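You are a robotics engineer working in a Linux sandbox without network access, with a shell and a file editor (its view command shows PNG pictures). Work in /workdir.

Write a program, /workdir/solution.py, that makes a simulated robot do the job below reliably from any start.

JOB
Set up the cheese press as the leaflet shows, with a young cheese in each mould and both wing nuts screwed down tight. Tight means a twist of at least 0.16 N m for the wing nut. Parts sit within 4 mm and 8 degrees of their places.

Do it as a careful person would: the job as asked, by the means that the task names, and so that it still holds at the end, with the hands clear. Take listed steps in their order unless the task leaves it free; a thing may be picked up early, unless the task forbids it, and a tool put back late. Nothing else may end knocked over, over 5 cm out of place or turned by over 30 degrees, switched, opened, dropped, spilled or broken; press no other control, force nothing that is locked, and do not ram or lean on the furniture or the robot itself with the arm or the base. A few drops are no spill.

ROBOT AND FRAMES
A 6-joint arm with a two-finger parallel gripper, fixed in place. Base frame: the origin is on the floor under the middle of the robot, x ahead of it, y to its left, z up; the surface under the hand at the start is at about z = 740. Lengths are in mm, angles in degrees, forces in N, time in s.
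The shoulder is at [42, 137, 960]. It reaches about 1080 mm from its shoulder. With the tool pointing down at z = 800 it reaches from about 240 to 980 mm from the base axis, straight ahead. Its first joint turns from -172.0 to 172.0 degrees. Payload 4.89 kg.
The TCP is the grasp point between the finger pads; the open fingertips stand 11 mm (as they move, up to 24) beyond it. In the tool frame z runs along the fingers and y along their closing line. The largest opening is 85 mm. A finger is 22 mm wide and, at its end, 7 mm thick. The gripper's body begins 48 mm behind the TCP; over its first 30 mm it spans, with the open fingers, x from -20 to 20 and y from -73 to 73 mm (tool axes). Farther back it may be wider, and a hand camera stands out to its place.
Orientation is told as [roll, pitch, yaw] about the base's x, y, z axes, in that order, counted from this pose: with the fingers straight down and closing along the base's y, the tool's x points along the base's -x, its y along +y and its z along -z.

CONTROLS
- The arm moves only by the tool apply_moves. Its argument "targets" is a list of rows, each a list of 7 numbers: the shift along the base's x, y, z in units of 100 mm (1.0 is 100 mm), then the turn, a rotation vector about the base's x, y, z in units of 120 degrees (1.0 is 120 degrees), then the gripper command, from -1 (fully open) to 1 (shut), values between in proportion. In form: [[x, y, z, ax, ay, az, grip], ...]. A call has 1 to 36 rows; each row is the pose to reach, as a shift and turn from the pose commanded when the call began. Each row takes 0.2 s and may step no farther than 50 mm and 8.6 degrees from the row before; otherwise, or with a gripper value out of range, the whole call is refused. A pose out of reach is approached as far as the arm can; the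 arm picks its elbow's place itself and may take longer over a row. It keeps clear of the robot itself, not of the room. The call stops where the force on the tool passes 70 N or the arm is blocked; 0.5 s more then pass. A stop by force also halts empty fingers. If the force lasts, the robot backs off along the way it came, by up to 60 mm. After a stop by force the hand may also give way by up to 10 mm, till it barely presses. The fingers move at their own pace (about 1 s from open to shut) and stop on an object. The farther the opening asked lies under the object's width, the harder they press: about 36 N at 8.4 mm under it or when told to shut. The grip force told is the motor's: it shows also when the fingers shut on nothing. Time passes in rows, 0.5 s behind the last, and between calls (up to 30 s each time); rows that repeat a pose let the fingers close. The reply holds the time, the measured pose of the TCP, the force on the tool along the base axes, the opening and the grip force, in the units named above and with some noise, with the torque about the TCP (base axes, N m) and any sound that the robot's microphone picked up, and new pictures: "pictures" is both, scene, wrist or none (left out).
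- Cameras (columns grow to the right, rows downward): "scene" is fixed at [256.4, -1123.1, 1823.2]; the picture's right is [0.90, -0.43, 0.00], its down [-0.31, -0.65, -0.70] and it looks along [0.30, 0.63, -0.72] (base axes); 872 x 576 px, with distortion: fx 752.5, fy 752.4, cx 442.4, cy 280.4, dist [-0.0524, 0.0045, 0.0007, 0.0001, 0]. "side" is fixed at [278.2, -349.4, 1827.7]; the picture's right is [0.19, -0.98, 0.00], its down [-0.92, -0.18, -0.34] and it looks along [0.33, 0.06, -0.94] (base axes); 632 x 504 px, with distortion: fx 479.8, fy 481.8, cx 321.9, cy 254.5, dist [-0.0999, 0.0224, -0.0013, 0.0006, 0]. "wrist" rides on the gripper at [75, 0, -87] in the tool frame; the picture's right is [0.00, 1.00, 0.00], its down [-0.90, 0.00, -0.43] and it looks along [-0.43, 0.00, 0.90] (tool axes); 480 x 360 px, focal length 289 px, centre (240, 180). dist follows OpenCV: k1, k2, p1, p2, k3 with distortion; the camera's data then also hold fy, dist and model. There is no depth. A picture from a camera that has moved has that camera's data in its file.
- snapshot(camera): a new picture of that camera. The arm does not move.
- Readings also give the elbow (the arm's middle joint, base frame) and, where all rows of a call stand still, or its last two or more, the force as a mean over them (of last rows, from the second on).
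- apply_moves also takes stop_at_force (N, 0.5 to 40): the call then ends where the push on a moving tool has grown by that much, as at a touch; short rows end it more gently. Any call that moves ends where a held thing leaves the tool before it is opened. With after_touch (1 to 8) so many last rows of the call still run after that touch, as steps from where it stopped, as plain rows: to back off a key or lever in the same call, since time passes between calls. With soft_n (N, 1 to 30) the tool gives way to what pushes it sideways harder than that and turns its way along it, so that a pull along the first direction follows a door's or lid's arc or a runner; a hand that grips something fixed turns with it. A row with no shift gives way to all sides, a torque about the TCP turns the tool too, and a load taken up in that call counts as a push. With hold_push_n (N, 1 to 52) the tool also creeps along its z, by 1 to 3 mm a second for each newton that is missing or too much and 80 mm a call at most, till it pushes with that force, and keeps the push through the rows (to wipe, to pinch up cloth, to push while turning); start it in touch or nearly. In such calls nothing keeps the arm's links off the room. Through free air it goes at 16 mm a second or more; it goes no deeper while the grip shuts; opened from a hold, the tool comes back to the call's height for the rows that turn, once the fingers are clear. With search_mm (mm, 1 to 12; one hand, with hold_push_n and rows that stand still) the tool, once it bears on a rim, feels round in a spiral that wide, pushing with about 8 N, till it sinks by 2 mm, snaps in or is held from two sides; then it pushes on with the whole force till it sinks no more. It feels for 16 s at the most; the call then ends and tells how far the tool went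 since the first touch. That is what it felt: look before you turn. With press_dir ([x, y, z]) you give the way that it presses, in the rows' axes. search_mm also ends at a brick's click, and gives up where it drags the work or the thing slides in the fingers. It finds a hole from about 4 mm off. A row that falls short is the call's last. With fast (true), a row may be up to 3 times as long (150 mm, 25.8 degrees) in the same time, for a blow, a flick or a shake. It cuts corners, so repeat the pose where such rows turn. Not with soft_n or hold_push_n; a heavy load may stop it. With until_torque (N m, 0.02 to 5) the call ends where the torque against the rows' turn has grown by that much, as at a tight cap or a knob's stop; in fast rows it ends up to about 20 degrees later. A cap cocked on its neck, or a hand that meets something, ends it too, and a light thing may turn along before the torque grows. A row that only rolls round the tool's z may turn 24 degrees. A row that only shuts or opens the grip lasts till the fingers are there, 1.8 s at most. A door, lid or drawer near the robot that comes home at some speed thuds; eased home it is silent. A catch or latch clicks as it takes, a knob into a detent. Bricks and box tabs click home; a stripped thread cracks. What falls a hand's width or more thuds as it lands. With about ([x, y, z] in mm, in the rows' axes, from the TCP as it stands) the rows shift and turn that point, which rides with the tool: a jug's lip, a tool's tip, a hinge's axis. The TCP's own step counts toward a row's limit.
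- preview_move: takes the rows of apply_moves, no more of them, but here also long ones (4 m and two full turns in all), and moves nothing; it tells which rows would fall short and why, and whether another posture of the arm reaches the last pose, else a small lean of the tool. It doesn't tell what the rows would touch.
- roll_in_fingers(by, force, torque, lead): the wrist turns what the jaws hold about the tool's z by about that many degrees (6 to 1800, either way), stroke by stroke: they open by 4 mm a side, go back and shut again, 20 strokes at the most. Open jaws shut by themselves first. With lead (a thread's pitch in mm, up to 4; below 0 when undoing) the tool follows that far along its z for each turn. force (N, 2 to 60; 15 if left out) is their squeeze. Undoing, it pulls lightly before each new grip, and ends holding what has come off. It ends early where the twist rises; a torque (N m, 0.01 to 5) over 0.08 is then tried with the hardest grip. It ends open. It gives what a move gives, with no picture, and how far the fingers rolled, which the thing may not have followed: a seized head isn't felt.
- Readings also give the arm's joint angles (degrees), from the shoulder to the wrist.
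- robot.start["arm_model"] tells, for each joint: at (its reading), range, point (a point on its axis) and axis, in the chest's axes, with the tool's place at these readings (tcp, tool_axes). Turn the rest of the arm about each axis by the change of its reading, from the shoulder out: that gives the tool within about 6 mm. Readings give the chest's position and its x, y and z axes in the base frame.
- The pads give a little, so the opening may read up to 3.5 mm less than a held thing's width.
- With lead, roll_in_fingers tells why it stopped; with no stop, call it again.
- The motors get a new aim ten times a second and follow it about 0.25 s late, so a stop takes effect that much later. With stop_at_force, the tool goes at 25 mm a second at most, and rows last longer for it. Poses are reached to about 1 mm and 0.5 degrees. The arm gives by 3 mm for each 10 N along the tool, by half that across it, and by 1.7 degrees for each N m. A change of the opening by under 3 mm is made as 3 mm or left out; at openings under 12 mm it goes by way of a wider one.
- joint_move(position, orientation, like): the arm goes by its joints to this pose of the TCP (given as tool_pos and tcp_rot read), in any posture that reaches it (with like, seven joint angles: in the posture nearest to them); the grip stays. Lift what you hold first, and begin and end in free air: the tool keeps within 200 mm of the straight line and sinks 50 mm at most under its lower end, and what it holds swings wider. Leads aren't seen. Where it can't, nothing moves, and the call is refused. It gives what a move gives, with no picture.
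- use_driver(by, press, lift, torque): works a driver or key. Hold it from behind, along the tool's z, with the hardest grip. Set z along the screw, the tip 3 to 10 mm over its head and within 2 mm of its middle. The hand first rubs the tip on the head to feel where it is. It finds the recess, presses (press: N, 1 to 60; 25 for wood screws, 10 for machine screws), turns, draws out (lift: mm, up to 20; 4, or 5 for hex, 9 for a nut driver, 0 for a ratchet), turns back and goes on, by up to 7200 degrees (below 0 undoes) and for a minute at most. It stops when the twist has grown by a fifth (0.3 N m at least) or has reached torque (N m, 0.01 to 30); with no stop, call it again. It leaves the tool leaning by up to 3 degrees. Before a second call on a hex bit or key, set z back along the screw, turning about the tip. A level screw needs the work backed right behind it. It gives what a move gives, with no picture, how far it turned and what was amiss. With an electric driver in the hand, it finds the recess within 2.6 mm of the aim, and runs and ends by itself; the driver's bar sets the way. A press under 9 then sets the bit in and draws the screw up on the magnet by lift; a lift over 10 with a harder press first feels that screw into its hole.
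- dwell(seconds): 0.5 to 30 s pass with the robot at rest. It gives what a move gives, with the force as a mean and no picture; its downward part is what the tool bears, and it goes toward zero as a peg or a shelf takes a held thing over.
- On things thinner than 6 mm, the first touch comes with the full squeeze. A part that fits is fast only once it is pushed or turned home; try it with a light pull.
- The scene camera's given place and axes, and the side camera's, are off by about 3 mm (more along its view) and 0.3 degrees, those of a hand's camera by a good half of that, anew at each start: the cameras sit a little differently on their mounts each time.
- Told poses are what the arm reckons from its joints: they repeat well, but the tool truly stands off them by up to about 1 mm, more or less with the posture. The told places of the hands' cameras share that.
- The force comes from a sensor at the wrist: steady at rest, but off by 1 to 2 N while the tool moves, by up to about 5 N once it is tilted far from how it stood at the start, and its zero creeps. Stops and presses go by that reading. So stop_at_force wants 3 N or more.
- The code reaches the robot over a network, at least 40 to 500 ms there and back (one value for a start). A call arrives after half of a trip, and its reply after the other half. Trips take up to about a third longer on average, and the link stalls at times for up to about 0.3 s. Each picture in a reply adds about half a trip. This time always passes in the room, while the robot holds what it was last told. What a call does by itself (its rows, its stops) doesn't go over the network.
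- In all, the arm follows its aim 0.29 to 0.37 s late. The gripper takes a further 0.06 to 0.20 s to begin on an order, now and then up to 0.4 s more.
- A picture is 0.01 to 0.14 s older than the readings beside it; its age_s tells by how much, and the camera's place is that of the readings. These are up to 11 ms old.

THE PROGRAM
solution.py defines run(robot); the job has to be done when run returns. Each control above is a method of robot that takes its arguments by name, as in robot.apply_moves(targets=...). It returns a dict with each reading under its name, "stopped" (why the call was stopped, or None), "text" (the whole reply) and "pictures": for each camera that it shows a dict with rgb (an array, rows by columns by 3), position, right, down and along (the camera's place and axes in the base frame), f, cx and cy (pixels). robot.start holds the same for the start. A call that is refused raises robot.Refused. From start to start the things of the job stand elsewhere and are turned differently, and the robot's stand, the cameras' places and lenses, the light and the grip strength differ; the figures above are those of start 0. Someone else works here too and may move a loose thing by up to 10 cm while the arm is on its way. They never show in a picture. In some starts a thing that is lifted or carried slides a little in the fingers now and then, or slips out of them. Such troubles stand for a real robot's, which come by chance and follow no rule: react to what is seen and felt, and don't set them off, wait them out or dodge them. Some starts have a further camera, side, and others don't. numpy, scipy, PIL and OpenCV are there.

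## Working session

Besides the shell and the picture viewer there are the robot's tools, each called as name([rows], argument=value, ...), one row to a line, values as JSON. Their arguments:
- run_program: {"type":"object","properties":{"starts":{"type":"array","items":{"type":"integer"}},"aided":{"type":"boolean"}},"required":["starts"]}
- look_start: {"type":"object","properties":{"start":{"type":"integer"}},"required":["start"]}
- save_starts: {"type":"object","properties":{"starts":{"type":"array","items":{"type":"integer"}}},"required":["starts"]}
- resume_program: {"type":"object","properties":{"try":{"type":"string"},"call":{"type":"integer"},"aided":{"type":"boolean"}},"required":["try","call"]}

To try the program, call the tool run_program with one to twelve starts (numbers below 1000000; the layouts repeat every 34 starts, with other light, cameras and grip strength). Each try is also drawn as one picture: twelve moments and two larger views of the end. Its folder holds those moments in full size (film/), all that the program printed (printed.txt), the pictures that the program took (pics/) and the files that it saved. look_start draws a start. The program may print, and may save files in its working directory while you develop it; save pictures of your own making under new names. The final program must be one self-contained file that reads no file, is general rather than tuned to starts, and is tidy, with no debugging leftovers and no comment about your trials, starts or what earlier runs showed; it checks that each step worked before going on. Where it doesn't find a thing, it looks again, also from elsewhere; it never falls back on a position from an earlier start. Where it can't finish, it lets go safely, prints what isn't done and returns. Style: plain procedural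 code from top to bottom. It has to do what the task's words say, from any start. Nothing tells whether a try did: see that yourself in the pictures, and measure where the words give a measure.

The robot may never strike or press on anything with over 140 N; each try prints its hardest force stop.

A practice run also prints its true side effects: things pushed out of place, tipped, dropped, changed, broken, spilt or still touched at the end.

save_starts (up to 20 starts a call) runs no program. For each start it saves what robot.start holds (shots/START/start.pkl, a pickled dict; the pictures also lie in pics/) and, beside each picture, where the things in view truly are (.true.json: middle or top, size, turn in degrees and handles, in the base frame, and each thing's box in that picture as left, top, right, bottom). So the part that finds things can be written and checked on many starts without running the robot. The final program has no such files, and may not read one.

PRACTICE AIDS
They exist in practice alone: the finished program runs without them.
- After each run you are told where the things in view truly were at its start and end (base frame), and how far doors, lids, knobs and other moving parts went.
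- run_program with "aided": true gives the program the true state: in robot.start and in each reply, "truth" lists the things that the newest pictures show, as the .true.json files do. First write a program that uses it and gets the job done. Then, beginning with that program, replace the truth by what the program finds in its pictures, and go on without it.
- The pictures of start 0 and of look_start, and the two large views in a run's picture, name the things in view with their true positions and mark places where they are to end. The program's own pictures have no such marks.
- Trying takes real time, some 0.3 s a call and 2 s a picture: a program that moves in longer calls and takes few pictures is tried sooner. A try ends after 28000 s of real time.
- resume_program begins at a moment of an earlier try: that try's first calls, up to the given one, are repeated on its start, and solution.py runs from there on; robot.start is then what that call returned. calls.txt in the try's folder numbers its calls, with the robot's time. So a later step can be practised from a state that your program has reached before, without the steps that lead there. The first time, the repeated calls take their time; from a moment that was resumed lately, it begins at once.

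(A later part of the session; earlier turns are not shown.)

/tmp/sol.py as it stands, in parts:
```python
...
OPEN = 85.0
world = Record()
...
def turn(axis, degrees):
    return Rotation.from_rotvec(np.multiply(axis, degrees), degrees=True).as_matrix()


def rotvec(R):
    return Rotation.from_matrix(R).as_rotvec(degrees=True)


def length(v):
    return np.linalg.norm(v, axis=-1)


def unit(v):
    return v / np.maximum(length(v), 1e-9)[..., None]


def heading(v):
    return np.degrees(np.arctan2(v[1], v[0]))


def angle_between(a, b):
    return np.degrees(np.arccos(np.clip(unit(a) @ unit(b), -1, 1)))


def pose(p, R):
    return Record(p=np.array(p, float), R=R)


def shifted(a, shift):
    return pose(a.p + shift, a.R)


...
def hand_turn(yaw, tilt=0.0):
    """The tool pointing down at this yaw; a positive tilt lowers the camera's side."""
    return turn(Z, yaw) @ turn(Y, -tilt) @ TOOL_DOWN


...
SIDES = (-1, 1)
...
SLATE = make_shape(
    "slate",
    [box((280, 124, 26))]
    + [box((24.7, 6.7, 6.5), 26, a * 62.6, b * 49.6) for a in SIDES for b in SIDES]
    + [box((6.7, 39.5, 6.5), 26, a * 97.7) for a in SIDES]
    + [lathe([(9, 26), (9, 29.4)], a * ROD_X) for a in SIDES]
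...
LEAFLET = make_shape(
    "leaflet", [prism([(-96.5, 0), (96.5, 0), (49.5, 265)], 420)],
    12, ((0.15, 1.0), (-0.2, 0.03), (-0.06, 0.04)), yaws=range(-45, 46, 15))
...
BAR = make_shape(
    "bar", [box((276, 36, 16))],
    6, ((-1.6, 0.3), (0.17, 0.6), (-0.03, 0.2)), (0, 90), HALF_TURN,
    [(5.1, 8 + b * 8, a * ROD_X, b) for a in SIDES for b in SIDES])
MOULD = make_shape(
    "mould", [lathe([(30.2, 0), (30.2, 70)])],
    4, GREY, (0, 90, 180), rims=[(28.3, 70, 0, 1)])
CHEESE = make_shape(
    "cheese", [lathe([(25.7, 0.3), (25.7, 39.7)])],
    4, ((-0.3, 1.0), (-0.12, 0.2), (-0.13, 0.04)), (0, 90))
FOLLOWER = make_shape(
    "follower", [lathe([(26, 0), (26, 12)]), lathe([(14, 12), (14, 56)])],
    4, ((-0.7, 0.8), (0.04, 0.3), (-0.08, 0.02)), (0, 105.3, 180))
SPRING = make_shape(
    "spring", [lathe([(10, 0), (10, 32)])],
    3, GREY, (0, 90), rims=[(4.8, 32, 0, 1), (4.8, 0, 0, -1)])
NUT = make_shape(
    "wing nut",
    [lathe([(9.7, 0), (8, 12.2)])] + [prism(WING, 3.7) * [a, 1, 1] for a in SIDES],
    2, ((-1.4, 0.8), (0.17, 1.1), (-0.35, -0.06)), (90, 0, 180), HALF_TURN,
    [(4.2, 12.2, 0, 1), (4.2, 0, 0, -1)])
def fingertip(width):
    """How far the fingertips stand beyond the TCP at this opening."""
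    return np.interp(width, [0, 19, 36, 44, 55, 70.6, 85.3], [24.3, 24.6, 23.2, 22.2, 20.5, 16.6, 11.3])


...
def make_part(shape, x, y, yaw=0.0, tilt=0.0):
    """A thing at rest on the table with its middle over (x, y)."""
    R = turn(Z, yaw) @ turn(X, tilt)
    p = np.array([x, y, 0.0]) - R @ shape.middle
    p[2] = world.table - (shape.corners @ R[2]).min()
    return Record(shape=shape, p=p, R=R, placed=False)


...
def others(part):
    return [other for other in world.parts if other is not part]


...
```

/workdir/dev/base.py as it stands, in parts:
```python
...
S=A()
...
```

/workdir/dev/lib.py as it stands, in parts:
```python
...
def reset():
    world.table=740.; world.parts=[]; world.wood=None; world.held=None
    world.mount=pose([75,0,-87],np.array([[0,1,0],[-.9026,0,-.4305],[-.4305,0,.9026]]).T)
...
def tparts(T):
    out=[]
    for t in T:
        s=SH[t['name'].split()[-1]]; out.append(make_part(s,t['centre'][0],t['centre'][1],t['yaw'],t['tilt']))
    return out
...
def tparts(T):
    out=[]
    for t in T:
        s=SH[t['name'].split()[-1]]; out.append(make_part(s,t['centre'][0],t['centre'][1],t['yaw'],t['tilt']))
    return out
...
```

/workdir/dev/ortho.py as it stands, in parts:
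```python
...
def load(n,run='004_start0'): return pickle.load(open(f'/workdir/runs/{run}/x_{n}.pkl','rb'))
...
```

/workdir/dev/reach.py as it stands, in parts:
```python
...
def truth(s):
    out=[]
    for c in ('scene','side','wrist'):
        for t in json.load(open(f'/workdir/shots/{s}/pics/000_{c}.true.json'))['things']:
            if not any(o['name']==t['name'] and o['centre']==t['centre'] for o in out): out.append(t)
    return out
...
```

```bash
cd /workdir; cat > src/d_arm.py <<'E'
# ---------------------------------------------------------------- the arm and its room
# A stance is the TCP's place followed by three wrist angles in radians: the dip of the
# wrist's middle link and the last two joints. Straight lines between stances are paths.

UPPER_ARM, FOREARM, WRIST_ASIDE, WRIST_LINK, WRIST_TO_TCP = 425.0, 392.0, 134.0, 100.0, 242.0


def stance(tool):
    along = tool.R[:, 2]
    wrist = tool.p - WRIST_TO_TCP * along - world.shoulder
    swing = np.arctan2(wrist[1], wrist[0]) - np.arcsin(min(1, WRIST_ASIDE / length(wrist[:2])))
    out = np.array([np.cos(swing), np.sin(swing), 0])
    aside = np.cross(Z, out)
    link = unit(np.cross(along, aside))
    return np.array([*tool.p, np.arctan2(-link[2], link @ out), np.arccos(along @ aside),
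                     np.arctan2(-tool.R[:, 0] @ np.cross(along, link), -tool.R[:, 0] @ link)])


def arm_at(stances):
    """For each stance: the tool's axes, the elbow's bend, if it is reached, and the arm as balls."""
    stances = np.atleast_2d(stances)
    p = stances[:, :3] - world.shoulder
    dip, sway, roll = stances[:, 3:].T[..., None]
    offset = (WRIST_ASIDE + WRIST_TO_TCP * np.cos(sway[:, 0])) / length(p[:, :2])
    swing = np.arctan2(p[:, 1], p[:, 0]) - np.arcsin(np.clip(offset, -1, 1))
    out = np.c_[np.cos(swing), np.sin(swing), 0 * swing]
    aside = np.cross(Z, out)
    link = np.cos(dip) * out - np.sin(dip) * Z
    along = np.cos(sway) * aside - np.sin(sway) * (np.cos(dip) * Z + np.sin(dip) * out)
    across = -np.cos(roll) * link - np.sin(roll) * np.cross(along, link)
    wrist = p - WRIST_TO_TCP * along
    end = wrist - WRIST_LINK * link - WRIST_ASIDE * aside
    cosine = (length(end) ** 2 - UPPER_ARM ** 2 - FOREARM ** 2) / (2 * UPPER_ARM * FOREARM)
    bend = np.arccos(np.clip(cosine, -1, 1))
    lean = np.arctan2((end * out).sum(1), end[:, 2]) \
        - np.arctan2(FOREARM * np.sin(bend), UPPER_ARM + FOREARM * np.cos(bend))
    elbow = UPPER_ARM * (np.sin(lean)[:, None] * out + np.cos(lean)[:, None] * Z)
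    balls = ([(elbow + k * aside, 62) for k in (10, 75, 138)]
             + [(elbow + k * (end - elbow) + 7 * aside, 43) for k in np.linspace(0.1, 0.93, 13)]
             + [(end + k * aside, 46) for k in (-10, 25, 60, 95, 130)]
             + [(wrist - k * link, 46) for k in (-10, 30, 65, 105)]
             + [(wrist + k * along, 46) for k in (-20, 30, 65, 100)])
    bend = np.degrees(bend)
    reached = (bend > 9) & (bend < 150) & (abs(roll[:, 0]) < np.radians(173)) & (abs(sway[:, 0] - np.pi / 2) < 1.1)
    return Record(R=np.stack([across, np.cross(along, across), along], axis=2), bend=bend, reached=reached,
                  balls=np.stack([b[0] for b in balls], axis=1) + world.shoulder, radii=[b[1] for b in balls])


def hand_balls(width):
    """The gripper and its camera as rows of x, y, z and radius in the tool frame."""
    y, z = width / 2, fingertip(width)
    finger = ([(x, y + 4, z - k, 4.5) for x in (-7, 0, 7) for k in (4, 12, 22, 32)]
              + [(x, y + 8, z - k, 7) for x in (-4, 4) for k in (17, 28, 39)]
              + [(x, y + k, z - 53, 10) for x in (-5, 5) for k in (10, 24)]
              + [(0, y / 2 + 36, -58, 17), (0, 50, -80, 20), (0, 22, -66, 21)])
    body = [(0, 0, -98, 43), (0, 0, -125, 44), (79, 0, -98, 29), (50, 0, -118, 26)]
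    return np.vstack([body, finger, np.multiply(finger, [1, -1, 1, 1])])


def load_balls(part, grasp):
    steps = [np.linspace(-size / 2 + 3, size / 2 - 3, int(size / 12) + 2) for size in part.shape.size]
    points = grasp.p + (part.shape.middle + np.array(list(product(*steps)))) @ grasp.R.T
    if part.shape.round:
        points = points[length(((points - grasp.p) @ grasp.R)[:, :2]) < part.shape.size[0] / 2]
    return np.c_[points, np.full(len(points), 5)]


def clearance(stances, balls, parts):
    """For each stance, the gap (up to 30) between robot and room; -99 if it is out of reach."""
    arm = arm_at(stances)
    hand = np.atleast_2d(stances)[:, None, :3] + balls[:, :3] @ arm.R.transpose(0, 2, 1)
    centres = np.concatenate([arm.balls, hand], axis=1)
    radii = np.broadcast_to(np.r_[arm.radii, balls[:, 3]], centres.shape[:2])
    above_table = centres[..., 2] - world.table + np.where(radii < 8, 15, 0)
    gaps = np.minimum(above_table, world.wall - centres[..., 0]) - radii
    for part in parts:
        local = (centres - part.p) @ part.R
        close = (abs(local - part.shape.middle) - part.shape.size / 2).max(2) < radii + 30
        for solid in part.shape.solids if close.any() else ():
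            distance = (local[close] @ solid.hull[:, :3].T + solid.hull[:, 3]).max(1)
            gaps[close] = np.minimum(gaps[close], distance - radii[close])
    return np.where(arm.reached, np.minimum(gaps.min(1), 30), -99)


def raised(start, height):
    """The stance lifted to a height, and drawn in as far as the arm's reach asks."""
    if start[2] >= height:
        return start
    inward = unit((world.shoulder - start[:3]) * [1, 1, 0])
    tries = np.array([[*(start[:2] + k * inward[:2]), height, *start[3:]] for k in range(0, 400, 10)])
    return tries[np.argmax(arm_at(tries).bend > 22)]


def leg(a, b):
    """Stances from a to b, one for each row, gathering and losing speed gently."""
    fine = a + np.linspace(0, 1, 9)[:, None] * (b - a)
    R = arm_at(fine).R
    rows = 8 * max(length(b[:3] - a[:3]) / 8 / 46, length(rotvec(R[1:] @ R[:-1].transpose(0, 2, 1))).max() / 8)
    count = int(np.ceil(rows)) + 2 if rows > 1 else 2
    speeds = np.minimum(1, np.minimum(np.arange(1, count + 1), np.arange(count, 0, -1)) / 3)
    return a + (np.cumsum(speeds) / speeds.sum())[:, None] * (b - a)


def plan_path(start, goal, balls, parts):
    """The lowest way up, across and down that keeps clear; its corners, or None."""
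    a, b = stance(start), stance(goal)
    lowest = 0 if length(goal.p - start.p) < 90 else 150
    for height in world.table + np.array([lowest, 180, 210, 240, 270, 300, 340, 390, 440]):
        corners = [a, raised(a, height), raised(b, height), b]
        path = np.vstack([np.linspace(c, d, 2 + int(length((d - c) * [1, 1, 1, 240, 240, 140]) / 12))
                          for c, d in zip(corners, corners[1:])])
        gaps = clearance(path, balls, parts)
        gone = np.r_[0, np.cumsum(length(np.diff(path[:, :3], axis=0)))]
        wanted = np.minimum(gaps[0] + 0.15 * gone, gaps[-1] + 0.15 * (gone[-1] - gone))
        if gaps[-1] > 0 and (gaps >= np.minimum(wanted, 14) - 2).all():
            return corners
    return None


E
cat > src/e_grips.py <<'E'
# ---------------------------------------------------------------- choosing grips and places
# For each shape: how deep between the fingers it is held, the opening to ask for then, and
# its holds as (point, closing direction, width, cost). The first holds are the proper ones.

GRIPS = {
    "tray": (6.5, 0, [((0, side * 44.3, 13), Y, 3, 0) for side in SIDES]),
    "mould": (13, 55, [((0, 0, 58), None, 60.4, 0)]),
    "cheese": (8.5, None, [((0, 0, 31.5), None, 52, 0)]),
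    "follower": (10, 0, [((0, 0, 46), None, 28, 0)]),
    "bar": (6, 0, [((0, 0, 9), Y, 36, 0), ((0, 0, 8), Z, 16, 0)]
            + [((side * x, 0, 9), Y, 36, x / 3) for side in SIDES for x in (40, 80, 120)]),
    "spring": (9, 14, [((0, 0, 23), None, 20, 0)]),
    "wing nut": (8, 0, [((0, 0, 17.7), X, 44, 0), ((0, 0, 9), Z, 19, 25)]),
}
BACK_OFF = 65.0


def upright(part):
    ends_alike = part.shape in (CHEESE, SPRING, BAR)
    return (abs(part.R[2, 2]) if ends_alike else part.R[2, 2]) > 0.95


def grips(part, tilts):
    """All the ways to take the part with the fingers closing level and the tool at these tilts."""
    depth, _, holds = GRIPS[part.shape.name]
    for point, direction, width, cost in holds:
        if direction is not None:
            closing = part.R @ direction
            yaws = heading(closing) + np.array([-90, 90]) if abs(closing[2]) < 0.5 else []
        elif abs(part.R[2, 2]) < 0.9:
            yaws = heading(part.R[:, 2]) + np.array([0, 180])
        else:
            yaws = heading(part.p - world.shoulder) + np.arange(0, 360, 10)
        for yaw, tilt in product(yaws, tilts):
            R, sine = hand_turn(yaw, tilt), np.sin(np.radians(tilt))
            beyond = fingertip(width) - (depth if abs(tilt) < 50 else min(depth, 7))
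            p = part.p + part.R @ point - R @ [8 * sine, 0, beyond]
            p[2] += max(0, world.table + 1.8 - (p[2] + R[2, 2] * fingertip(width) - 11 * abs(sine)))
            yield Record(tool=pose(p, R), point=np.array(point), direction=direction, width=width,
                         opening=min(width + 17, OPEN), cost=cost, tilt=tilt)


def backed_off(tool, distance=BACK_OFF):
    return shifted(tool, -distance * tool.R[:, 2])


def pose_cost(tool, hover, opening, parts):
    """What speaks against working at this pose, coming from hover; infinite if it cannot be."""
    line = np.linspace(stance(tool), stance(hover), 5)
    arm = arm_at(line)
    if not arm.reached.all() or abs(line[0, 5] - line[-1, 5]) > 1:
        return np.inf
    gap = clearance(line, hand_balls(opening), parts).min()
    roll = abs(line[0, 5] - stance(world.aim)[5])
    return np.inf if gap < 1.5 else 150 / (gap + 2) + 0.6 * max(0, 35 - arm.bend.min()) + 2 * roll


def best_grip(part, options):
    best, lowest = None, np.inf
    for grip in sorted(options, key=lambda g: g.cost + 0.4 * abs(g.tilt)):
        cost = grip.cost + 0.4 * abs(grip.tilt)
        if cost + 4 < lowest:
            cost += pose_cost(grip.tool, backed_off(grip.tool), grip.opening, others(part))
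            if cost < lowest:
                best, lowest = grip, cost
    return best


def plain_grip(part):
    """The grip from straight above with which an upright part goes onto the press."""
    return best_grip(part, [g for g in grips(part, [0]) if g.cost == 0]) if upright(part) else None


def quarter_turned(part, grip):
    """The part's turn after it has been swung about the closing line to stand, or half way."""
    axis, closing = part.R[:, 2], grip.tool.R[:, 1]
    if part.R[2, 2] < -0.9:
        return turn(closing, 90 * np.sign(grip.tilt)) @ part.R
    return turn(unit(np.cross(axis, Z)), angle_between(axis, Z)) @ part.R


def righting_grip(part):
    """A grip from which the wrist can stand the part up, with the camera clear of the table."""
    options = []
    for grip in grips(part, (-60, -55, 30, 35)):
        after = quarter_turned(part, grip) @ part.R.T @ grip.tool.R
        tilt = np.degrees(np.arctan2(-after[2, 0], -after[2, 2]))
        if abs(after[2, 1]) < 0.4 and -62 < tilt < 37:
            options.append(grip)
    return best_grip(part, options)


def fetching_grip(part):
    return best_grip(part, grips(part, (0, 10, 20, 30, -10, -20, -30, -40, -50, -56, -62)))


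E
cat > dev/t6.py <<'E'
from lib import *
from sol import *
reset(); world.shoulder=np.array([60,0,960.]); world.aim=pose([500,0,1000],hand_turn(0))
for n in (0,9,12):
    s=pickle.load(open(f'/workdir/shots/{n}/start.pkl','rb')); t=pose(s['tool_pos'],hand_turn(0)); st=stance(t); a=arm_at(st); print(np.degrees(st[3:]),a.bend,s['joint angles'],a.balls[0,0],s['elbow'],abs(a.R[0]-t.R).max())
t=pose([700,100,800],hand_turn(70,-40)); print(abs(arm_at(stance(t)).R[0]-t.R).max(), t.R)
for n in range(34):
    T=truth(n); world.parts=tparts([t for t in T if 'leaf' not in t['name']])
    L=[t for t in T if 'leaf' in t['name']]
    if L: world.parts.append(make_part(LEAFLET,*L[0]['centre'][:2],L[0]['yaw']+90))
    world.wall=1250; sl=world.parts[0]; o=f'{n} {"L" if L else "-"} rods {[int(length((sl.p+sl.R@[a*116,0,0]-world.shoulder)[:2])) for a in SIDES]}'; t=time.time()
    for p in world.parts:
        if p.shape in(SLATE,LEAFLET) or plain_grip(p): continue
        g=righting_grip(p) if p.shape is NUT else None; k='R'
        if g is None: g=fetching_grip(p); k='F'
        o+=f' | {p.shape.name[-3:]} {length((p.p-world.shoulder)[:2]):.0f} '+(f'{k}{g.tilt} c{g.cost:.0f} gap {clearance(stance(g.tool),hand_balls(g.opening),others(p))[0]:.0f} b{arm_at(stance(g.tool)).bend[0]:.0f}' if g else 'NONE')
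    print(o,f'{time.time()-t:.1f}s')
E
cd dev; python3 t6.py
```

```text
[-0.  90.   7.3] [106.05] [7.3, 1.7, 0.0, 106.1, 108.1, 90.1, 7.3] [  71.93   11.61 1384.79] [72.0, 8.9, 1384.9] 1.1102230246251565e-16
[ -0.    90.   -40.15] [102.71] [-40.1, 1.9, 0.0, 102.8, 104.8, 90.0, -40.1] [  77.53   -1.71 1384.75] [74.9, -3.9, 1385.3] 5.551115123125783e-17
[-0.   90.   40.54] [110.16] [40.5, -8.3, 0.0, 110.2, 101.9, 90.0, 40.4] [   6.99  -32.18 1380.57] [8.9, -35.2, 1381.1] 4.653215063696907e-17
2.7755575615628914e-16 [[-0.26 -0.94 -0.22]
 [-0.72  0.34 -0.6 ]
 [ 0.64  0.   -0.77]]
0 - rods [538, 583] | nut 700 R30 c0 gap 10 b93 | nut 602 F10 c0 gap 11 b111 0.7s
1 - rods [817, 740] | wer 1052 NONE | nut 868 F0 c0 gap 20 b42 | nut 815 F0 c0 gap 20 b58 0.8s
2 - rods [773, 698] | ese 933 F10 c0 gap 30 b33 | nut 857 F0 c0 gap 14 b53 | nut 720 R30 c0 gap 21 b54 0.8s
3 - rods [785, 701] | uld 1011 F30 c0 gap 23 b27 | nut 820 R30 c0 gap 21 b83 | nut 656 R30 c0 gap 3 b95 0.8s
4 L rods [727, 628] | wer 968 F20 c0 gap 30 b34 | nut 959 R30 c0 gap 21 b23 | nut 529 F0 c0 gap 20 b120 0.7s
5 - rods [713, 627] | nut 842 F0 c0 gap 20 b54 | nut 652 F0 c0 gap 20 b94 0.6s
6 - rods [741, 676] | ing 935 F10 c0 gap 29 b32 | bar 792 F-50 c40 gap 2 b67 | nut 865 F0 c0 gap 20 b39 | nut 632 F0 c0 gap 20 b102 0.7s
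7 - rods [709, 619] | nut 798 F0 c0 gap 4 b69 | nut 565 F0 c0 gap 11 b115 0.5s
8 - rods [757, 676] | bar 804 F0 c27 gap 2 b56 | nut 936 F-30 c0 gap 13 b15 | nut 542 F-30 c0 gap 15 b114 0.7s
9 - rods [714, 640] | ese 996 F30 c0 gap 22 b36 | ing 929 F10 c0 gap 29 b36 | nut 761 F0 c0 gap 20 b71 | nut 778 F0 c0 gap 14 b66 0.6s
10 - rods [734, 650] | uld 918 F10 c0 gap 30 b39 | nut 685 R30 c0 gap 21 b109 | nut 458 R30 c0 gap 18 b139 0.4s
11 - rods [778, 686] | uld 1031 F30 c0 gap 9 b9 | nut 925 R35 c0 gap 17 b44 | nut 700 F0 c0 gap 20 b86 0.6s
12 - rods [664, 587] | bar 723 F0 c40 gap 4 b72 | nut 662 R30 c0 gap 21 b71 | nut 664 R30 c0 gap 21 b116 0.7s
13 - rods [844, 766] | wer 1013 F-40 c0 gap 17 b36 | ing 1065 NONE | bar 922 F10 c0 gap 19 b26 | nut 952 F-20 c0 gap 15 b13 | nut 831 R30 c0 gap 21 b60 0.9s
14 - rods [625, 643] | nut 367 R30 c0 gap 5 b120 | nut 858 R30 c0 gap 20 b41 0.4s
15 - rods [792, 689] | wer 970 F20 c0 gap 30 b33 | nut 872 F0 c0 gap 17 b44 | nut 702 R30 c0 gap 21 b79 0.5s
16 - rods [733, 685] | uld 951 F20 c0 gap 28 b41 | bar 803 F-20 c40 gap 3 b39 | nut 691 R30 c0 gap 4 b52 | nut 784 R30 c0 gap 21 b97 0.7s
17 - rods [784, 738] | bar 1012 F-40 c40 gap 11 b22 | nut 851 F0 c0 gap 11 b43 | nut 607 R30 c0 gap 21 b127 0.6s
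18 - rods [840, 725] | uld 943 F20 c0 gap 30 b44 | wer 1051 F-62 c0 gap 5 b27 | bar 860 NONE | nut 961 F20 c0 gap 20 b30 | nut 432 R30 c0 gap 21 b121 1.2s
19 - rods [804, 664] | ese 1025 F-40 c0 gap 13 b22 | bar 858 F0 c27 gap 5 b60 | nut 786 F0 c0 gap 20 b69 | nut 551 R30 c0 gap 17 b125 1.0s
20 L rods [770, 656] | wer 1004 F30 c0 gap 24 b31 | nut 602 R30 c0 gap 14 b77 | nut 631 R30 c0 gap 8 b124 0.5s
21 - rods [804, 721] | wer 978 F20 c0 gap 21 b29 | nut 994 F-30 c0 gap 8 b42 | nut 822 R30 c0 gap 21 b65 0.6s
22 - rods [834, 751] | wer 1068 NONE | ing 1002 F30 c0 gap 29 b34 | bar 930 F20 c0 gap 20 b24 | nut 874 F0 c0 gap 9 b47 | nut 812 F0 c0 gap 7 b66 0.7s
23 - rods [671, 578] | ese 951 F20 c0 gap 30 b42 | nut 540 R30 c0 gap 21 b119 | nut 596 F0 c0 gap 20 b110 0.5s
24 - rods [640, 740] | nut 790 F0 c0 gap 20 b68 | nut 616 R30 c0 gap 21 b118 0.6s
25 - rods [830, 747] | uld 973 F20 c0 gap 26 b30 | ing 917 F10 c0 gap 27 b36 | ing 961 F20 c0 gap 15 b34 | nut 779 R30 c0 gap 21 b98 | nut 549 R30 c0 gap 21 b137 1.1s
26 - rods [749, 617] | ese 933 F10 c0 gap 30 b33 | bar 763 F0 c13 gap 3 b78 | nut 552 R30 c0 gap 21 b119 | nut 782 F0 c0 gap 20 b65 0.9s
27 - rods [739, 685] | wer 971 F20 c0 gap 28 b33 | nut 869 F0 c0 gap 19 b40 | nut 942 F30 c0 gap 21 b17 0.5s
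28 - rods [740, 640] | wer 917 F10 c0 gap 30 b40 | bar 998 F20 c0 gap 20 b15 | nut 883 F0 c0 gap 20 b36 | nut 816 F0 c0 gap 20 b55 0.5s
29 - rods [763, 697] | ese 940 F10 c0 gap 30 b29 | bar 948 NONE | nut 790 R30 c0 gap 21 b49 | nut 622 F0 c0 gap 20 b103 0.6s
30 - rods [807, 746] | uld 1061 NONE | wer 961 F20 c0 gap 23 b36 | bar 865 F0 c13 gap 5 b40 | nut 928 F10 c25 gap 18 b36 | nut 691 F0 c0 gap 20 b86 0.8s
31 - rods [814, 718] | wer 1049 F-56 c0 gap 12 b10 | nut 938 F10 c25 gap 18 b26 | nut 779 R30 c0 gap 21 b93 0.6s
32 - rods [704, 608] | nut 583 R30 c0 gap 21 b114 | nut 899 F10 c0 gap 20 b34 0.4s
33 - rods [757, 676] | uld 911 F10 c0 gap 30 b42 | nut 919 R-55 c0 gap 11 b22 | nut 619 R30 c0 gap 21 b83 0.5s
```

```bash
cd /workdir/dev; cat > t7.py <<'E'
from lib import *
reset(); world.shoulder=np.array([60,0,960.]); world.aim=pose([500,0,1000],hand_turn(0)); world.wall=1250
def why(g,p):
    st=stance(g.tool); b=hand_balls(g.opening); a=arm_at(st)
    c=np.vstack([a.balls[0],g.tool.p+b[:,:3]@g.tool.R.T]); r=np.r_[a.radii,b[:,3]]; best=((c[:,2]-740-r+15*(r<8)).min(),'table',(c[:,2]-740-r+15*(r<8)).argmin())
    for o in others(p):
        for k,s in enumerate(o.shape.solids):
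            d=(((c-o.p)@o.R)@s.hull[:,:3].T+s.hull[:,3]).max(1)-r; best=min(best,(d.min(),f'{o.shape.name}{k}',d.argmin()))
    return f'{best[0]:.0f} {best[1]} ball{best[2]} bend {a.bend[0]:.0f} tilt {g.tilt} yaw-az {(heading(-g.tool.R[:,0])-heading(p.p-world.shoulder)+180)%360-180:.0f} c{g.cost:.0f}'
for n,sh in((1,FOLLOWER),(13,SPRING),(22,FOLLOWER),(30,MOULD),(11,MOULD),(31,FOLLOWER),(18,FOLLOWER),(18,BAR),(29,BAR),(6,BAR),(8,BAR),(12,BAR),(16,BAR),(26,BAR)):
    world.parts=tparts([t for t in truth(n) if 'leaf' not in t['name']]); p=max([q for q in world.parts if q.shape is sh],key=lambda q:length((q.p-world.shoulder)[:2]))
    G=list(grips(p,range(-80,46,4))); S=np.array([stance(g.tool) for g in G]); a=arm_at(S); idx=np.where(a.reached)[0]
    print(n,sh.name,p.p[:2],f'{heading(p.R[:,0]):.0f}' if sh is BAR else '','slate',world.parts[0].p[:2],len(idx))
    if len(idx):
        c=clearance(S[idx],hand_balls(G[0].opening),others(p))
        for i in idx[np.argsort(-c)[:2]]: print('    ',why(G[i],p))
        if sh is BAR:
            for g in grips(p,[0]):
                if g.cost==0: print('     plain',why(g,p))
E
python3 t7.py
```

```text
1 follower [910. 620.]  slate [773. 294.] 44
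     2 mould0 ball19 bend 13 tilt -60 yaw-az 150 c0
     -0 slate9 ball16 bend 13 tilt -56 yaw-az 150 c0
13 spring [908. 644.]  slate [778. 348.] 20
     -5 slate9 ball16 bend 13 tilt -56 yaw-az 160 c0
     -5 slate1 ball16 bend 13 tilt -60 yaw-az 160 c0
22 follower [995. 516.]  slate [807. 244.] 17
     -12 slate9 ball16 bend 12 tilt -64 yaw-az 160 c0
     -13 slate9 ball17 bend 13 tilt -60 yaw-az 160 c0
30 mould [996. 499.]  slate [781. 267.] 23
     2 slate10 ball14 bend 21 tilt -52 yaw-az -160 c0
     -1 slate9 ball24 bend 12 tilt -48 yaw-az -160 c0
11 mould [918. 571.]  slate [734. 266.] 91
     10 slate9 ball16 bend 12 tilt -60 yaw-az 140 c0
     5 slate9 ball16 bend 14 tilt -56 yaw-az 140 c0
31 follower [935. 578.]  slate [719. 377.] 57
     19 slate10 ball13 bend 9 tilt -60 yaw-az -140 c0
     12 slate10 ball12 bend 10 tilt -56 yaw-az -140 c0
18 follower [923. 600.]  slate [739. 376.] 48
     4 slate9 ball18 bend 27 tilt -60 yaw-az 160 c0
     1 slate9 ball18 bend 27 tilt -56 yaw-az 160 c0
18 bar [839. 365.] -89 slate [739. 376.] 297
     1 slate0 ball73 bend 67 tilt -64 yaw-az -114 c40
     1 slate0 ball73 bend 68 tilt -60 yaw-az -114 c40
     plain -3 slate0 ball73 bend 46 tilt 0 yaw-az -114 c0
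     plain -3 slate0 ball45 bend 46 tilt 0 yaw-az 66 c0
29 bar [924. 390.] 110 slate [758. 184.] 0
6 bar [832. 176.] -90 slate [731. 200.] 394
     2 slate0 ball73 bend 67 tilt -52 yaw-az -103 c40
     1 slate0 ball73 bend 68 tilt -48 yaw-az -103 c40
     plain -2 slate0 ball70 bend 67 tilt 0 yaw-az -103 c0
     plain -2 slate0 ball45 bend 67 tilt 0 yaw-az 77 c0
8 bar [827. 240.] -91 slate [723. 250.] 371
     3 slate0 ball48 bend 15 tilt -32 yaw-az 72 c40
     3 slate0 ball70 bend 23 tilt 28 yaw-az -108 c40
     plain 0 slate0 ball70 bend 64 tilt 0 yaw-az -108 c0
     plain 0 slate0 ball48 bend 64 tilt 0 yaw-az 72 c0
12 bar [738. 250.] -90 slate [637. 217.] 404
     7 slate0 ball41 bend 20 tilt -56 yaw-az 70 c40
     7 slate0 ball41 bend 28 tilt -52 yaw-az 70 c40
     plain -2 slate0 ball70 bend 83 tilt 0 yaw-az -110 c0
     plain -2 slate0 ball48 bend 83 tilt 0 yaw-az 70 c0
16 bar [838. 200.] -90 slate [739. 170.] 383
     4 slate0 ball48 bend 27 tilt -32 yaw-az 76 c40
     3 slate0 ball70 bend 32 tilt 28 yaw-az -104 c40
     plain -4 slate0 ball70 bend 64 tilt 0 yaw-az -104 c0
     plain -4 slate0 ball48 bend 64 tilt 0 yaw-az 76 c0
26 bar [738. 350.] -90 slate [634. 358.] 379
     7 slate0 ball73 bend 91 tilt -64 yaw-az -117 c40
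     7 slate0 ball73 bend 91 tilt -60 yaw-az -117 c40
     plain 1 slate0 ball73 bend 74 tilt 0 yaw-az -117 c0
     plain 1 slate0 ball45 bend 74 tilt 0 yaw-az 63 c0
```

```bash
cd /workdir; python3 - <<'E'
s=open('src/d_arm.py').read()
s=s.replace("""    balls = ([(elbow + k * aside, 62) for k in (10, 75, 138)]
             + [(elbow + k * (end - elbow) + 7 * aside, 43) for k in np.linspace(0.1, 0.93, 13)]
             + [(end + k * aside, 46) for k in (-10, 25, 60, 95, 130)]
             + [(wrist - k * link, 46) for k in (-10, 30, 65, 105)]
             + [(wrist + k * along, 46) for k in (-20, 30, 65, 100)])""","""    balls = ([(elbow + k * aside, 60) for k in (25, 85, 145)]
             + [(elbow + k * (end - elbow) + 7 * aside, 41) for k in np.linspace(0.1, 0.94, 15)]
             + [(end + k * aside, 42) for k in np.linspace(-13, 127, 7)]
             + [(wrist - k * link, 42) for k in np.linspace(-10, 110, 6)]
             + [(wrist + k * along, 42) for k in np.linspace(-20, 115, 7)])""")
s=s.replace("[(x, y + 8, z - k, 7) for x in (-4, 4) for k in (17, 28, 39)]","[(x, y + 6.5, z - k, 5.5) for x in (-4, 4) for k in (13, 22, 31, 40)]")
s=s.replace("(bend > 9)","(bend > 6)")
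open('src/d_arm.py','w').write(s)
E
cd dev; cat > t8.py <<'E'
exec(open('t7.py').read().split('for n,sh in')[0])
for n,sh in((1,FOLLOWER),(13,SPRING),(22,FOLLOWER),(30,MOULD),(11,MOULD),(18,FOLLOWER)):
    world.parts=tparts([t for t in truth(n) if 'leaf' not in t['name']]); p=max([q for q in world.parts if q.shape is sh],key=lambda q:length((q.p-world.shoulder)[:2]))
    print(n,sh.name); world.parts=[world.parts[0],p]
    _,_,((pt,_,w,_),)=GRIPS[sh.name]
    for depth in(7,3,0,-5):
        G=[]
        for yaw,tilt in product(heading(p.p-world.shoulder)+np.arange(120,241,2),range(-74,-28,2)):
            R=hand_turn(yaw,tilt); G.append(Record(tool=pose(p.p+pt+3*Z-R[:,2]*(fingertip(w)-depth),R),opening=w+12,tilt=tilt,cost=0))
        S=np.array([stance(g.tool) for g in G]); idx=np.where(arm_at(S).reached)[0]; c=clearance(S[idx],hand_balls(w+12),others(p))
        print('   ',depth,len(idx),(c>3).sum(),why(G[idx[c.argmax()]],p))
E
python3 t8.py
```

```text
1 follower
    7 434 13 15 slate9 ball18 bend 9 tilt -62 yaw-az 148 c0
    3 466 32 21 slate9 ball18 bend 9 tilt -60 yaw-az 146 c0
    0 497 46 25 slate9 ball18 bend 6 tilt -58 yaw-az 144 c0
    -5 540 71 32 slate0 ball18 bend 9 tilt -62 yaw-az 144 c0
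13 spring
    7 230 4 5 slate9 ball31 bend 26 tilt -52 yaw-az -178 c0
    3 272 8 7 slate1 ball18 bend 22 tilt -58 yaw-az 162 c0
    0 300 13 9 slate1 ball18 bend 24 tilt -58 yaw-az 162 c0
    -5 350 22 13 slate9 ball19 bend 26 tilt -56 yaw-az 162 c0
22 follower
    7 224 0 3 slate10 ball16 bend 7 tilt -60 yaw-az -150 c0
    3 260 0 2 slate9 ball29 bend 13 tilt -58 yaw-az -150 c0
    0 288 0 3 slate10 ball16 bend 18 tilt -60 yaw-az -152 c0
    -5 332 0 2 slate9 ball28 bend 22 tilt -58 yaw-az -152 c0
30 mould
    7 286 10 6 slate10 ball15 bend 16 tilt -46 yaw-az -158 c0
    3 324 9 8 slate9 ball30 bend 8 tilt -42 yaw-az -156 c0
    0 354 11 8 slate9 ball30 bend 11 tilt -42 yaw-az -156 c0
    -5 398 10 10 slate9 ball30 bend 10 tilt -40 yaw-az -156 c0
11 mould
    7 716 68 19 slate9 ball23 bend 6 tilt -30 yaw-az -156 c0
    3 744 87 24 slate9 ball18 bend 7 tilt -58 yaw-az 136 c0
    0 763 106 28 slate9 ball18 bend 8 tilt -60 yaw-az 136 c0
    -5 792 141 33 slate9 ball18 bend 7 tilt -58 yaw-az 134 c0
18 follower
    7 447 18 10 slate9 ball22 bend 28 tilt -60 yaw-az 160 c0
    3 481 34 12 slate9 ball33 bend 30 tilt -60 yaw-az 160 c0
    0 509 50 13 slate9 ball21 bend 30 tilt -60 yaw-az 158 c0
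    -5 555 87 18 slate10 ball14 bend 7 tilt -62 yaw-az -136 c0
```

```bash
cd /workdir; for d in 007 008; do echo == $d; grep -v "^ back" runs/${d}_start0/printed.txt | cut -c1-200 | tail -42 | awk 'NR<=3 || NR>9'; done | head -75
```

```text
== 007
push turn 484.3 [567.0, -288.0, 957.3] [0.0, 0.0, 10.2] F [-3.1, 1.2, 1.7] T [0.03, -0.02, 0.06] w 43.9 34.8  
push turn 486.0 [567.1, -287.8, 957.2] [0.1, 0.0, -40.1] F [-3.1, 1.5, 2.9] T [0.04, 0.04, 0.04] w 43.9 35.3  
push turn 487.7 [567.3, -287.9, 957.0] [0.2, 0.0, -89.8] F [0.1, -0.3, 3.1] T [0.09, 0.02, 0.05] w 43.9 35.0  
torque: [0.01, 0.02, 0.05]
opening: 43.9
finger_force: 35.3
joint angles: [-42.8, 15.7, 0.0, 100.2, 115.9, 90.1, 146.7]
elbow: [149.0, -72.8, 1369.0]
joints allow a turn about the tool's z of: [20.0, -320.0]
chest position: [0.1, 0.0, 959.9]
chest axes: [[1.0, 0.0, 0.0], [0.0, 1.0, 0.0], [0.0, 0.0, 1.0]]
pull 492.8 [567.7, -288.2, 956.6] [0.1, 0.0, 170.5] F [-0.2, -0.2, -5.5] T [0.0, -0.02, 0.02] w 43.9 34.8  
back 493.9 [567.7, -288.2, 956.6] [0.1, 0.1, 170.5] F [-0.4, 0.6, 0.0] T [-0.03, 0.01, 0.02] w 43.9 35.3  
 grip 54 495.6 [567.7, -288.2, 956.6] [0.1, 0.1, 170.5] F [0.1, 0.2, 0.6] T [-0.02, -0.01, 0.02] w 54.4 0.1  
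returned 498.3 [567.7, -288.0, 956.7] [0.0, -0.2, -9.6] F [0.1, -0.1, 0.6] T [0.02, -0.01, 0.01] w 54.4 0.1  
 grip 0 500.0 [567.7, -288.2, 956.9] [0.0, -0.3, -9.6] F [0.0, 0.0, 3.0] T [0.06, 0.0, 0.0] w 43.9 35.2  
stroke 502.5 [567.0, -287.8, 956.0] [0.1, -0.1, 170.1] F [-3.0, 1.4, 3.4] T [0.07, 0.01, 0.05] w 43.9 35.3  
 grip 54 504.5 [566.9, -287.8, 956.0] [0.1, -0.1, 169.9] F [0.3, -0.4, 0.0] T [0.08, 0.03, 0.01] w 54.4 0.1  
 grip 0 508.9 [567.7, -288.0, 955.5] [-0.3, -0.1, -9.6] F [-0.1, -0.4, 0.2] T [0.06, -0.05, 0.01] w 43.9 35.9  
stroke 511.4 [567.2, -287.9, 954.7] [0.0, 0.1, 170.3] F [-0.2, 0.0, 2.9] T [0.06, 0.05, 0.05] w 43.9 36.0  
 grip 54 513.2 [567.9, -288.3, 953.9] [0.0, 0.1, 170.2] F [-0.1, -0.2, 0.3] T [0.06, -0.03, 0.02] w 54.4 0.0  
 grip 0 517.7 [567.9, -288.0, 954.1] [-0.1, -0.2, -9.5] F [-0.1, -0.2, 0.8] T [0.03, -0.04, 0.02] w 43.9 34.7  
time_s: 538.4
tool_pos: [567.3, -287.9, 953.1]
tcp_rot: [0.2, -0.2, 170.3]
contact_force: [-0.1, 0.4, 0.0]
mean force: [-0.16, 0.09, 0.0]
torque: [-0.05, -0.03, 0.01]
opening: 64.4
finger_force: 0.0
joint angles: [-42.7, 15.9, 0.0, 100.3, 116.2, 90.3, 147.0]
elbow: [150.0, -73.9, 1369.0]
chest position: [0.1, 0.0, 959.9]
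chest axes: [[1.0, 0.0, 0.0], [0.0, 1.0, 0.0], [0.0, 0.0, 1.0]]
fingers rolled: 360.0
strokes: 3
== 008
stroke 10 574.4 [567.0, -287.8, 948.9] [-0.1, -0.1, -57.9] F [0.0, 0.2, 0.6] T [-0.01, 0.0, -0.12] w 43.9 35.6 stopped in row 9: the torque grew by the amount asked; the c 
time_s: 574.4
tool_pos: [567.0, -287.8, 948.9]
elbow: [151.1, -75.0, 1368.0]
joints allow a turn about the tool's z of: [160.0, -180.0]
chest position: [0.1, 0.0, 959.9]
chest axes: [[1.0, 0.0, 0.0], [0.0, 1.0, 0.0], [0.0, 0.0, 1.0]]
stopped in row 9: the torque grew by the amount asked; the commanded pose is now the measured one
more 575.8 [567.0, -287.8, 948.9] [-0.1, -0.1, -60.0] F [0.1, -0.3, 0.3] T [0.02, -0.01, 0.23] w 43.9 35.8  
more 577.1 [567.0, -287.8, 948.9] [-0.1, -0.1, -64.1] F [0.3, -0.7, 0.0] T [0.07, 0.03, 0.27] w 43.9 35.8  
more 578.4 [567.0, -287.8, 948.9] [0.0, -0.1, -67.9] F [-0.3, -0.3, 0.4] T [-0.01, -0.06, 0.3] w 43.9 35.1  
more 579.8 [567.0, -287.9, 948.8] [0.0, -0.2, -72.1] F [-0.1, -1.0, -0.1] T [0.12, -0.19, 0.28] w 43.9 34.9  
more 581.1 [567.0, -287.9, 948.8] [0.0, -0.2, -75.9] F [0.0, -0.6, 0.1] T [0.08, 0.01, 0.39] w 43.9 34.2  
more 582.4 [567.0, -287.8, 948.8] [0.0, -0.2, -80.0] F [0.0, -0.3, 0.3] T [0.05, 0.0, 0.26] w 43.9 34.2  
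more 583.7 [567.0, -287.8, 948.8] [0.0, -0.2, -84.1] F [0.2, -0.2, 0.3] T [0.02, 0.02, 0.12] w 43.6 32.6  
more 585.1 [567.0, -287.8, 948.8] [0.0, -0.2, -88.4] F [0.4, -0.2, 0.3] T [0.04, 0.06, 0.02] w 42.8 30.6  
more 587.0 [567.0, -287.8, 948.8] [0.0, -0.2, -92.9] F [-0.1, -0.1, 0.3] T [0.0, -0.03, -0.1] w 42.1 34.0  
more 588.4 [567.0, -287.8, 948.9] [0.0, -0.2, -96.9] F [0.3, -0.1, 0.2] T [0.04, 0.01, -0.21] w 40.7 30.6  
more 590.4 [567.0, -287.7, 949.2] [0.0, -0.2, -100.6] F [-0.5, -0.5, 0.2] T [0.02, 0.03, -0.01] w 18.4 35.6  
more 591.7 [567.0, -287.6, 949.2] [0.0, -0.1, -104.2] F [0.7, 0.2, 0.5] T [0.01, 0.07, 0.05] w 17.6 36.3  
more 593.0 [567.1, -287.6, 949.2] [0.0, -0.1, -108.3] F [-0.1, -0.3, 0.4] T [0.04, -0.03, 0.07] w 17.6 35.7  
more 594.3 [567.1, -287.6, 949.2] [0.1, -0.1, -112.2] F [0.3, -0.5, 0.1] T [0.1, 0.02, 0.1] w 17.6 35.6  
time_s: 594.3
tool_pos: [567.1, -287.6, 949.2]
tcp_rot: [0.1, -0.1, -112.2]
contact_force: [0.3, -0.5, 0.1]
mean force: [0.28, -0.57, 0.15]
torque: [0.1, 0.02, 0.1]
opening: 17.6
finger_force: 35.6
joint angles: [-42.8, 16.1, 0.0, 100.9, 117.0, 90.1, 69.4]
elbow: [151.1, -75.0, 1368.0]
joints allow a turn about the tool's z of: [100.0, -240.0]
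chest position: [0.1, 0.0, 959.9]
chest axes: [[1.0, 0.0, 0.0], [0.0, 1.0, 0.0], [0.0, 0.0, 1.0]]
 grip 54 596.7 [567.1, -287.6, 949.2] [0.1, -0.1, -112.7] F [0.3, -0.7, 0.2] T [0.12, 0.03, 0.03] w 53.6 0.0  
```

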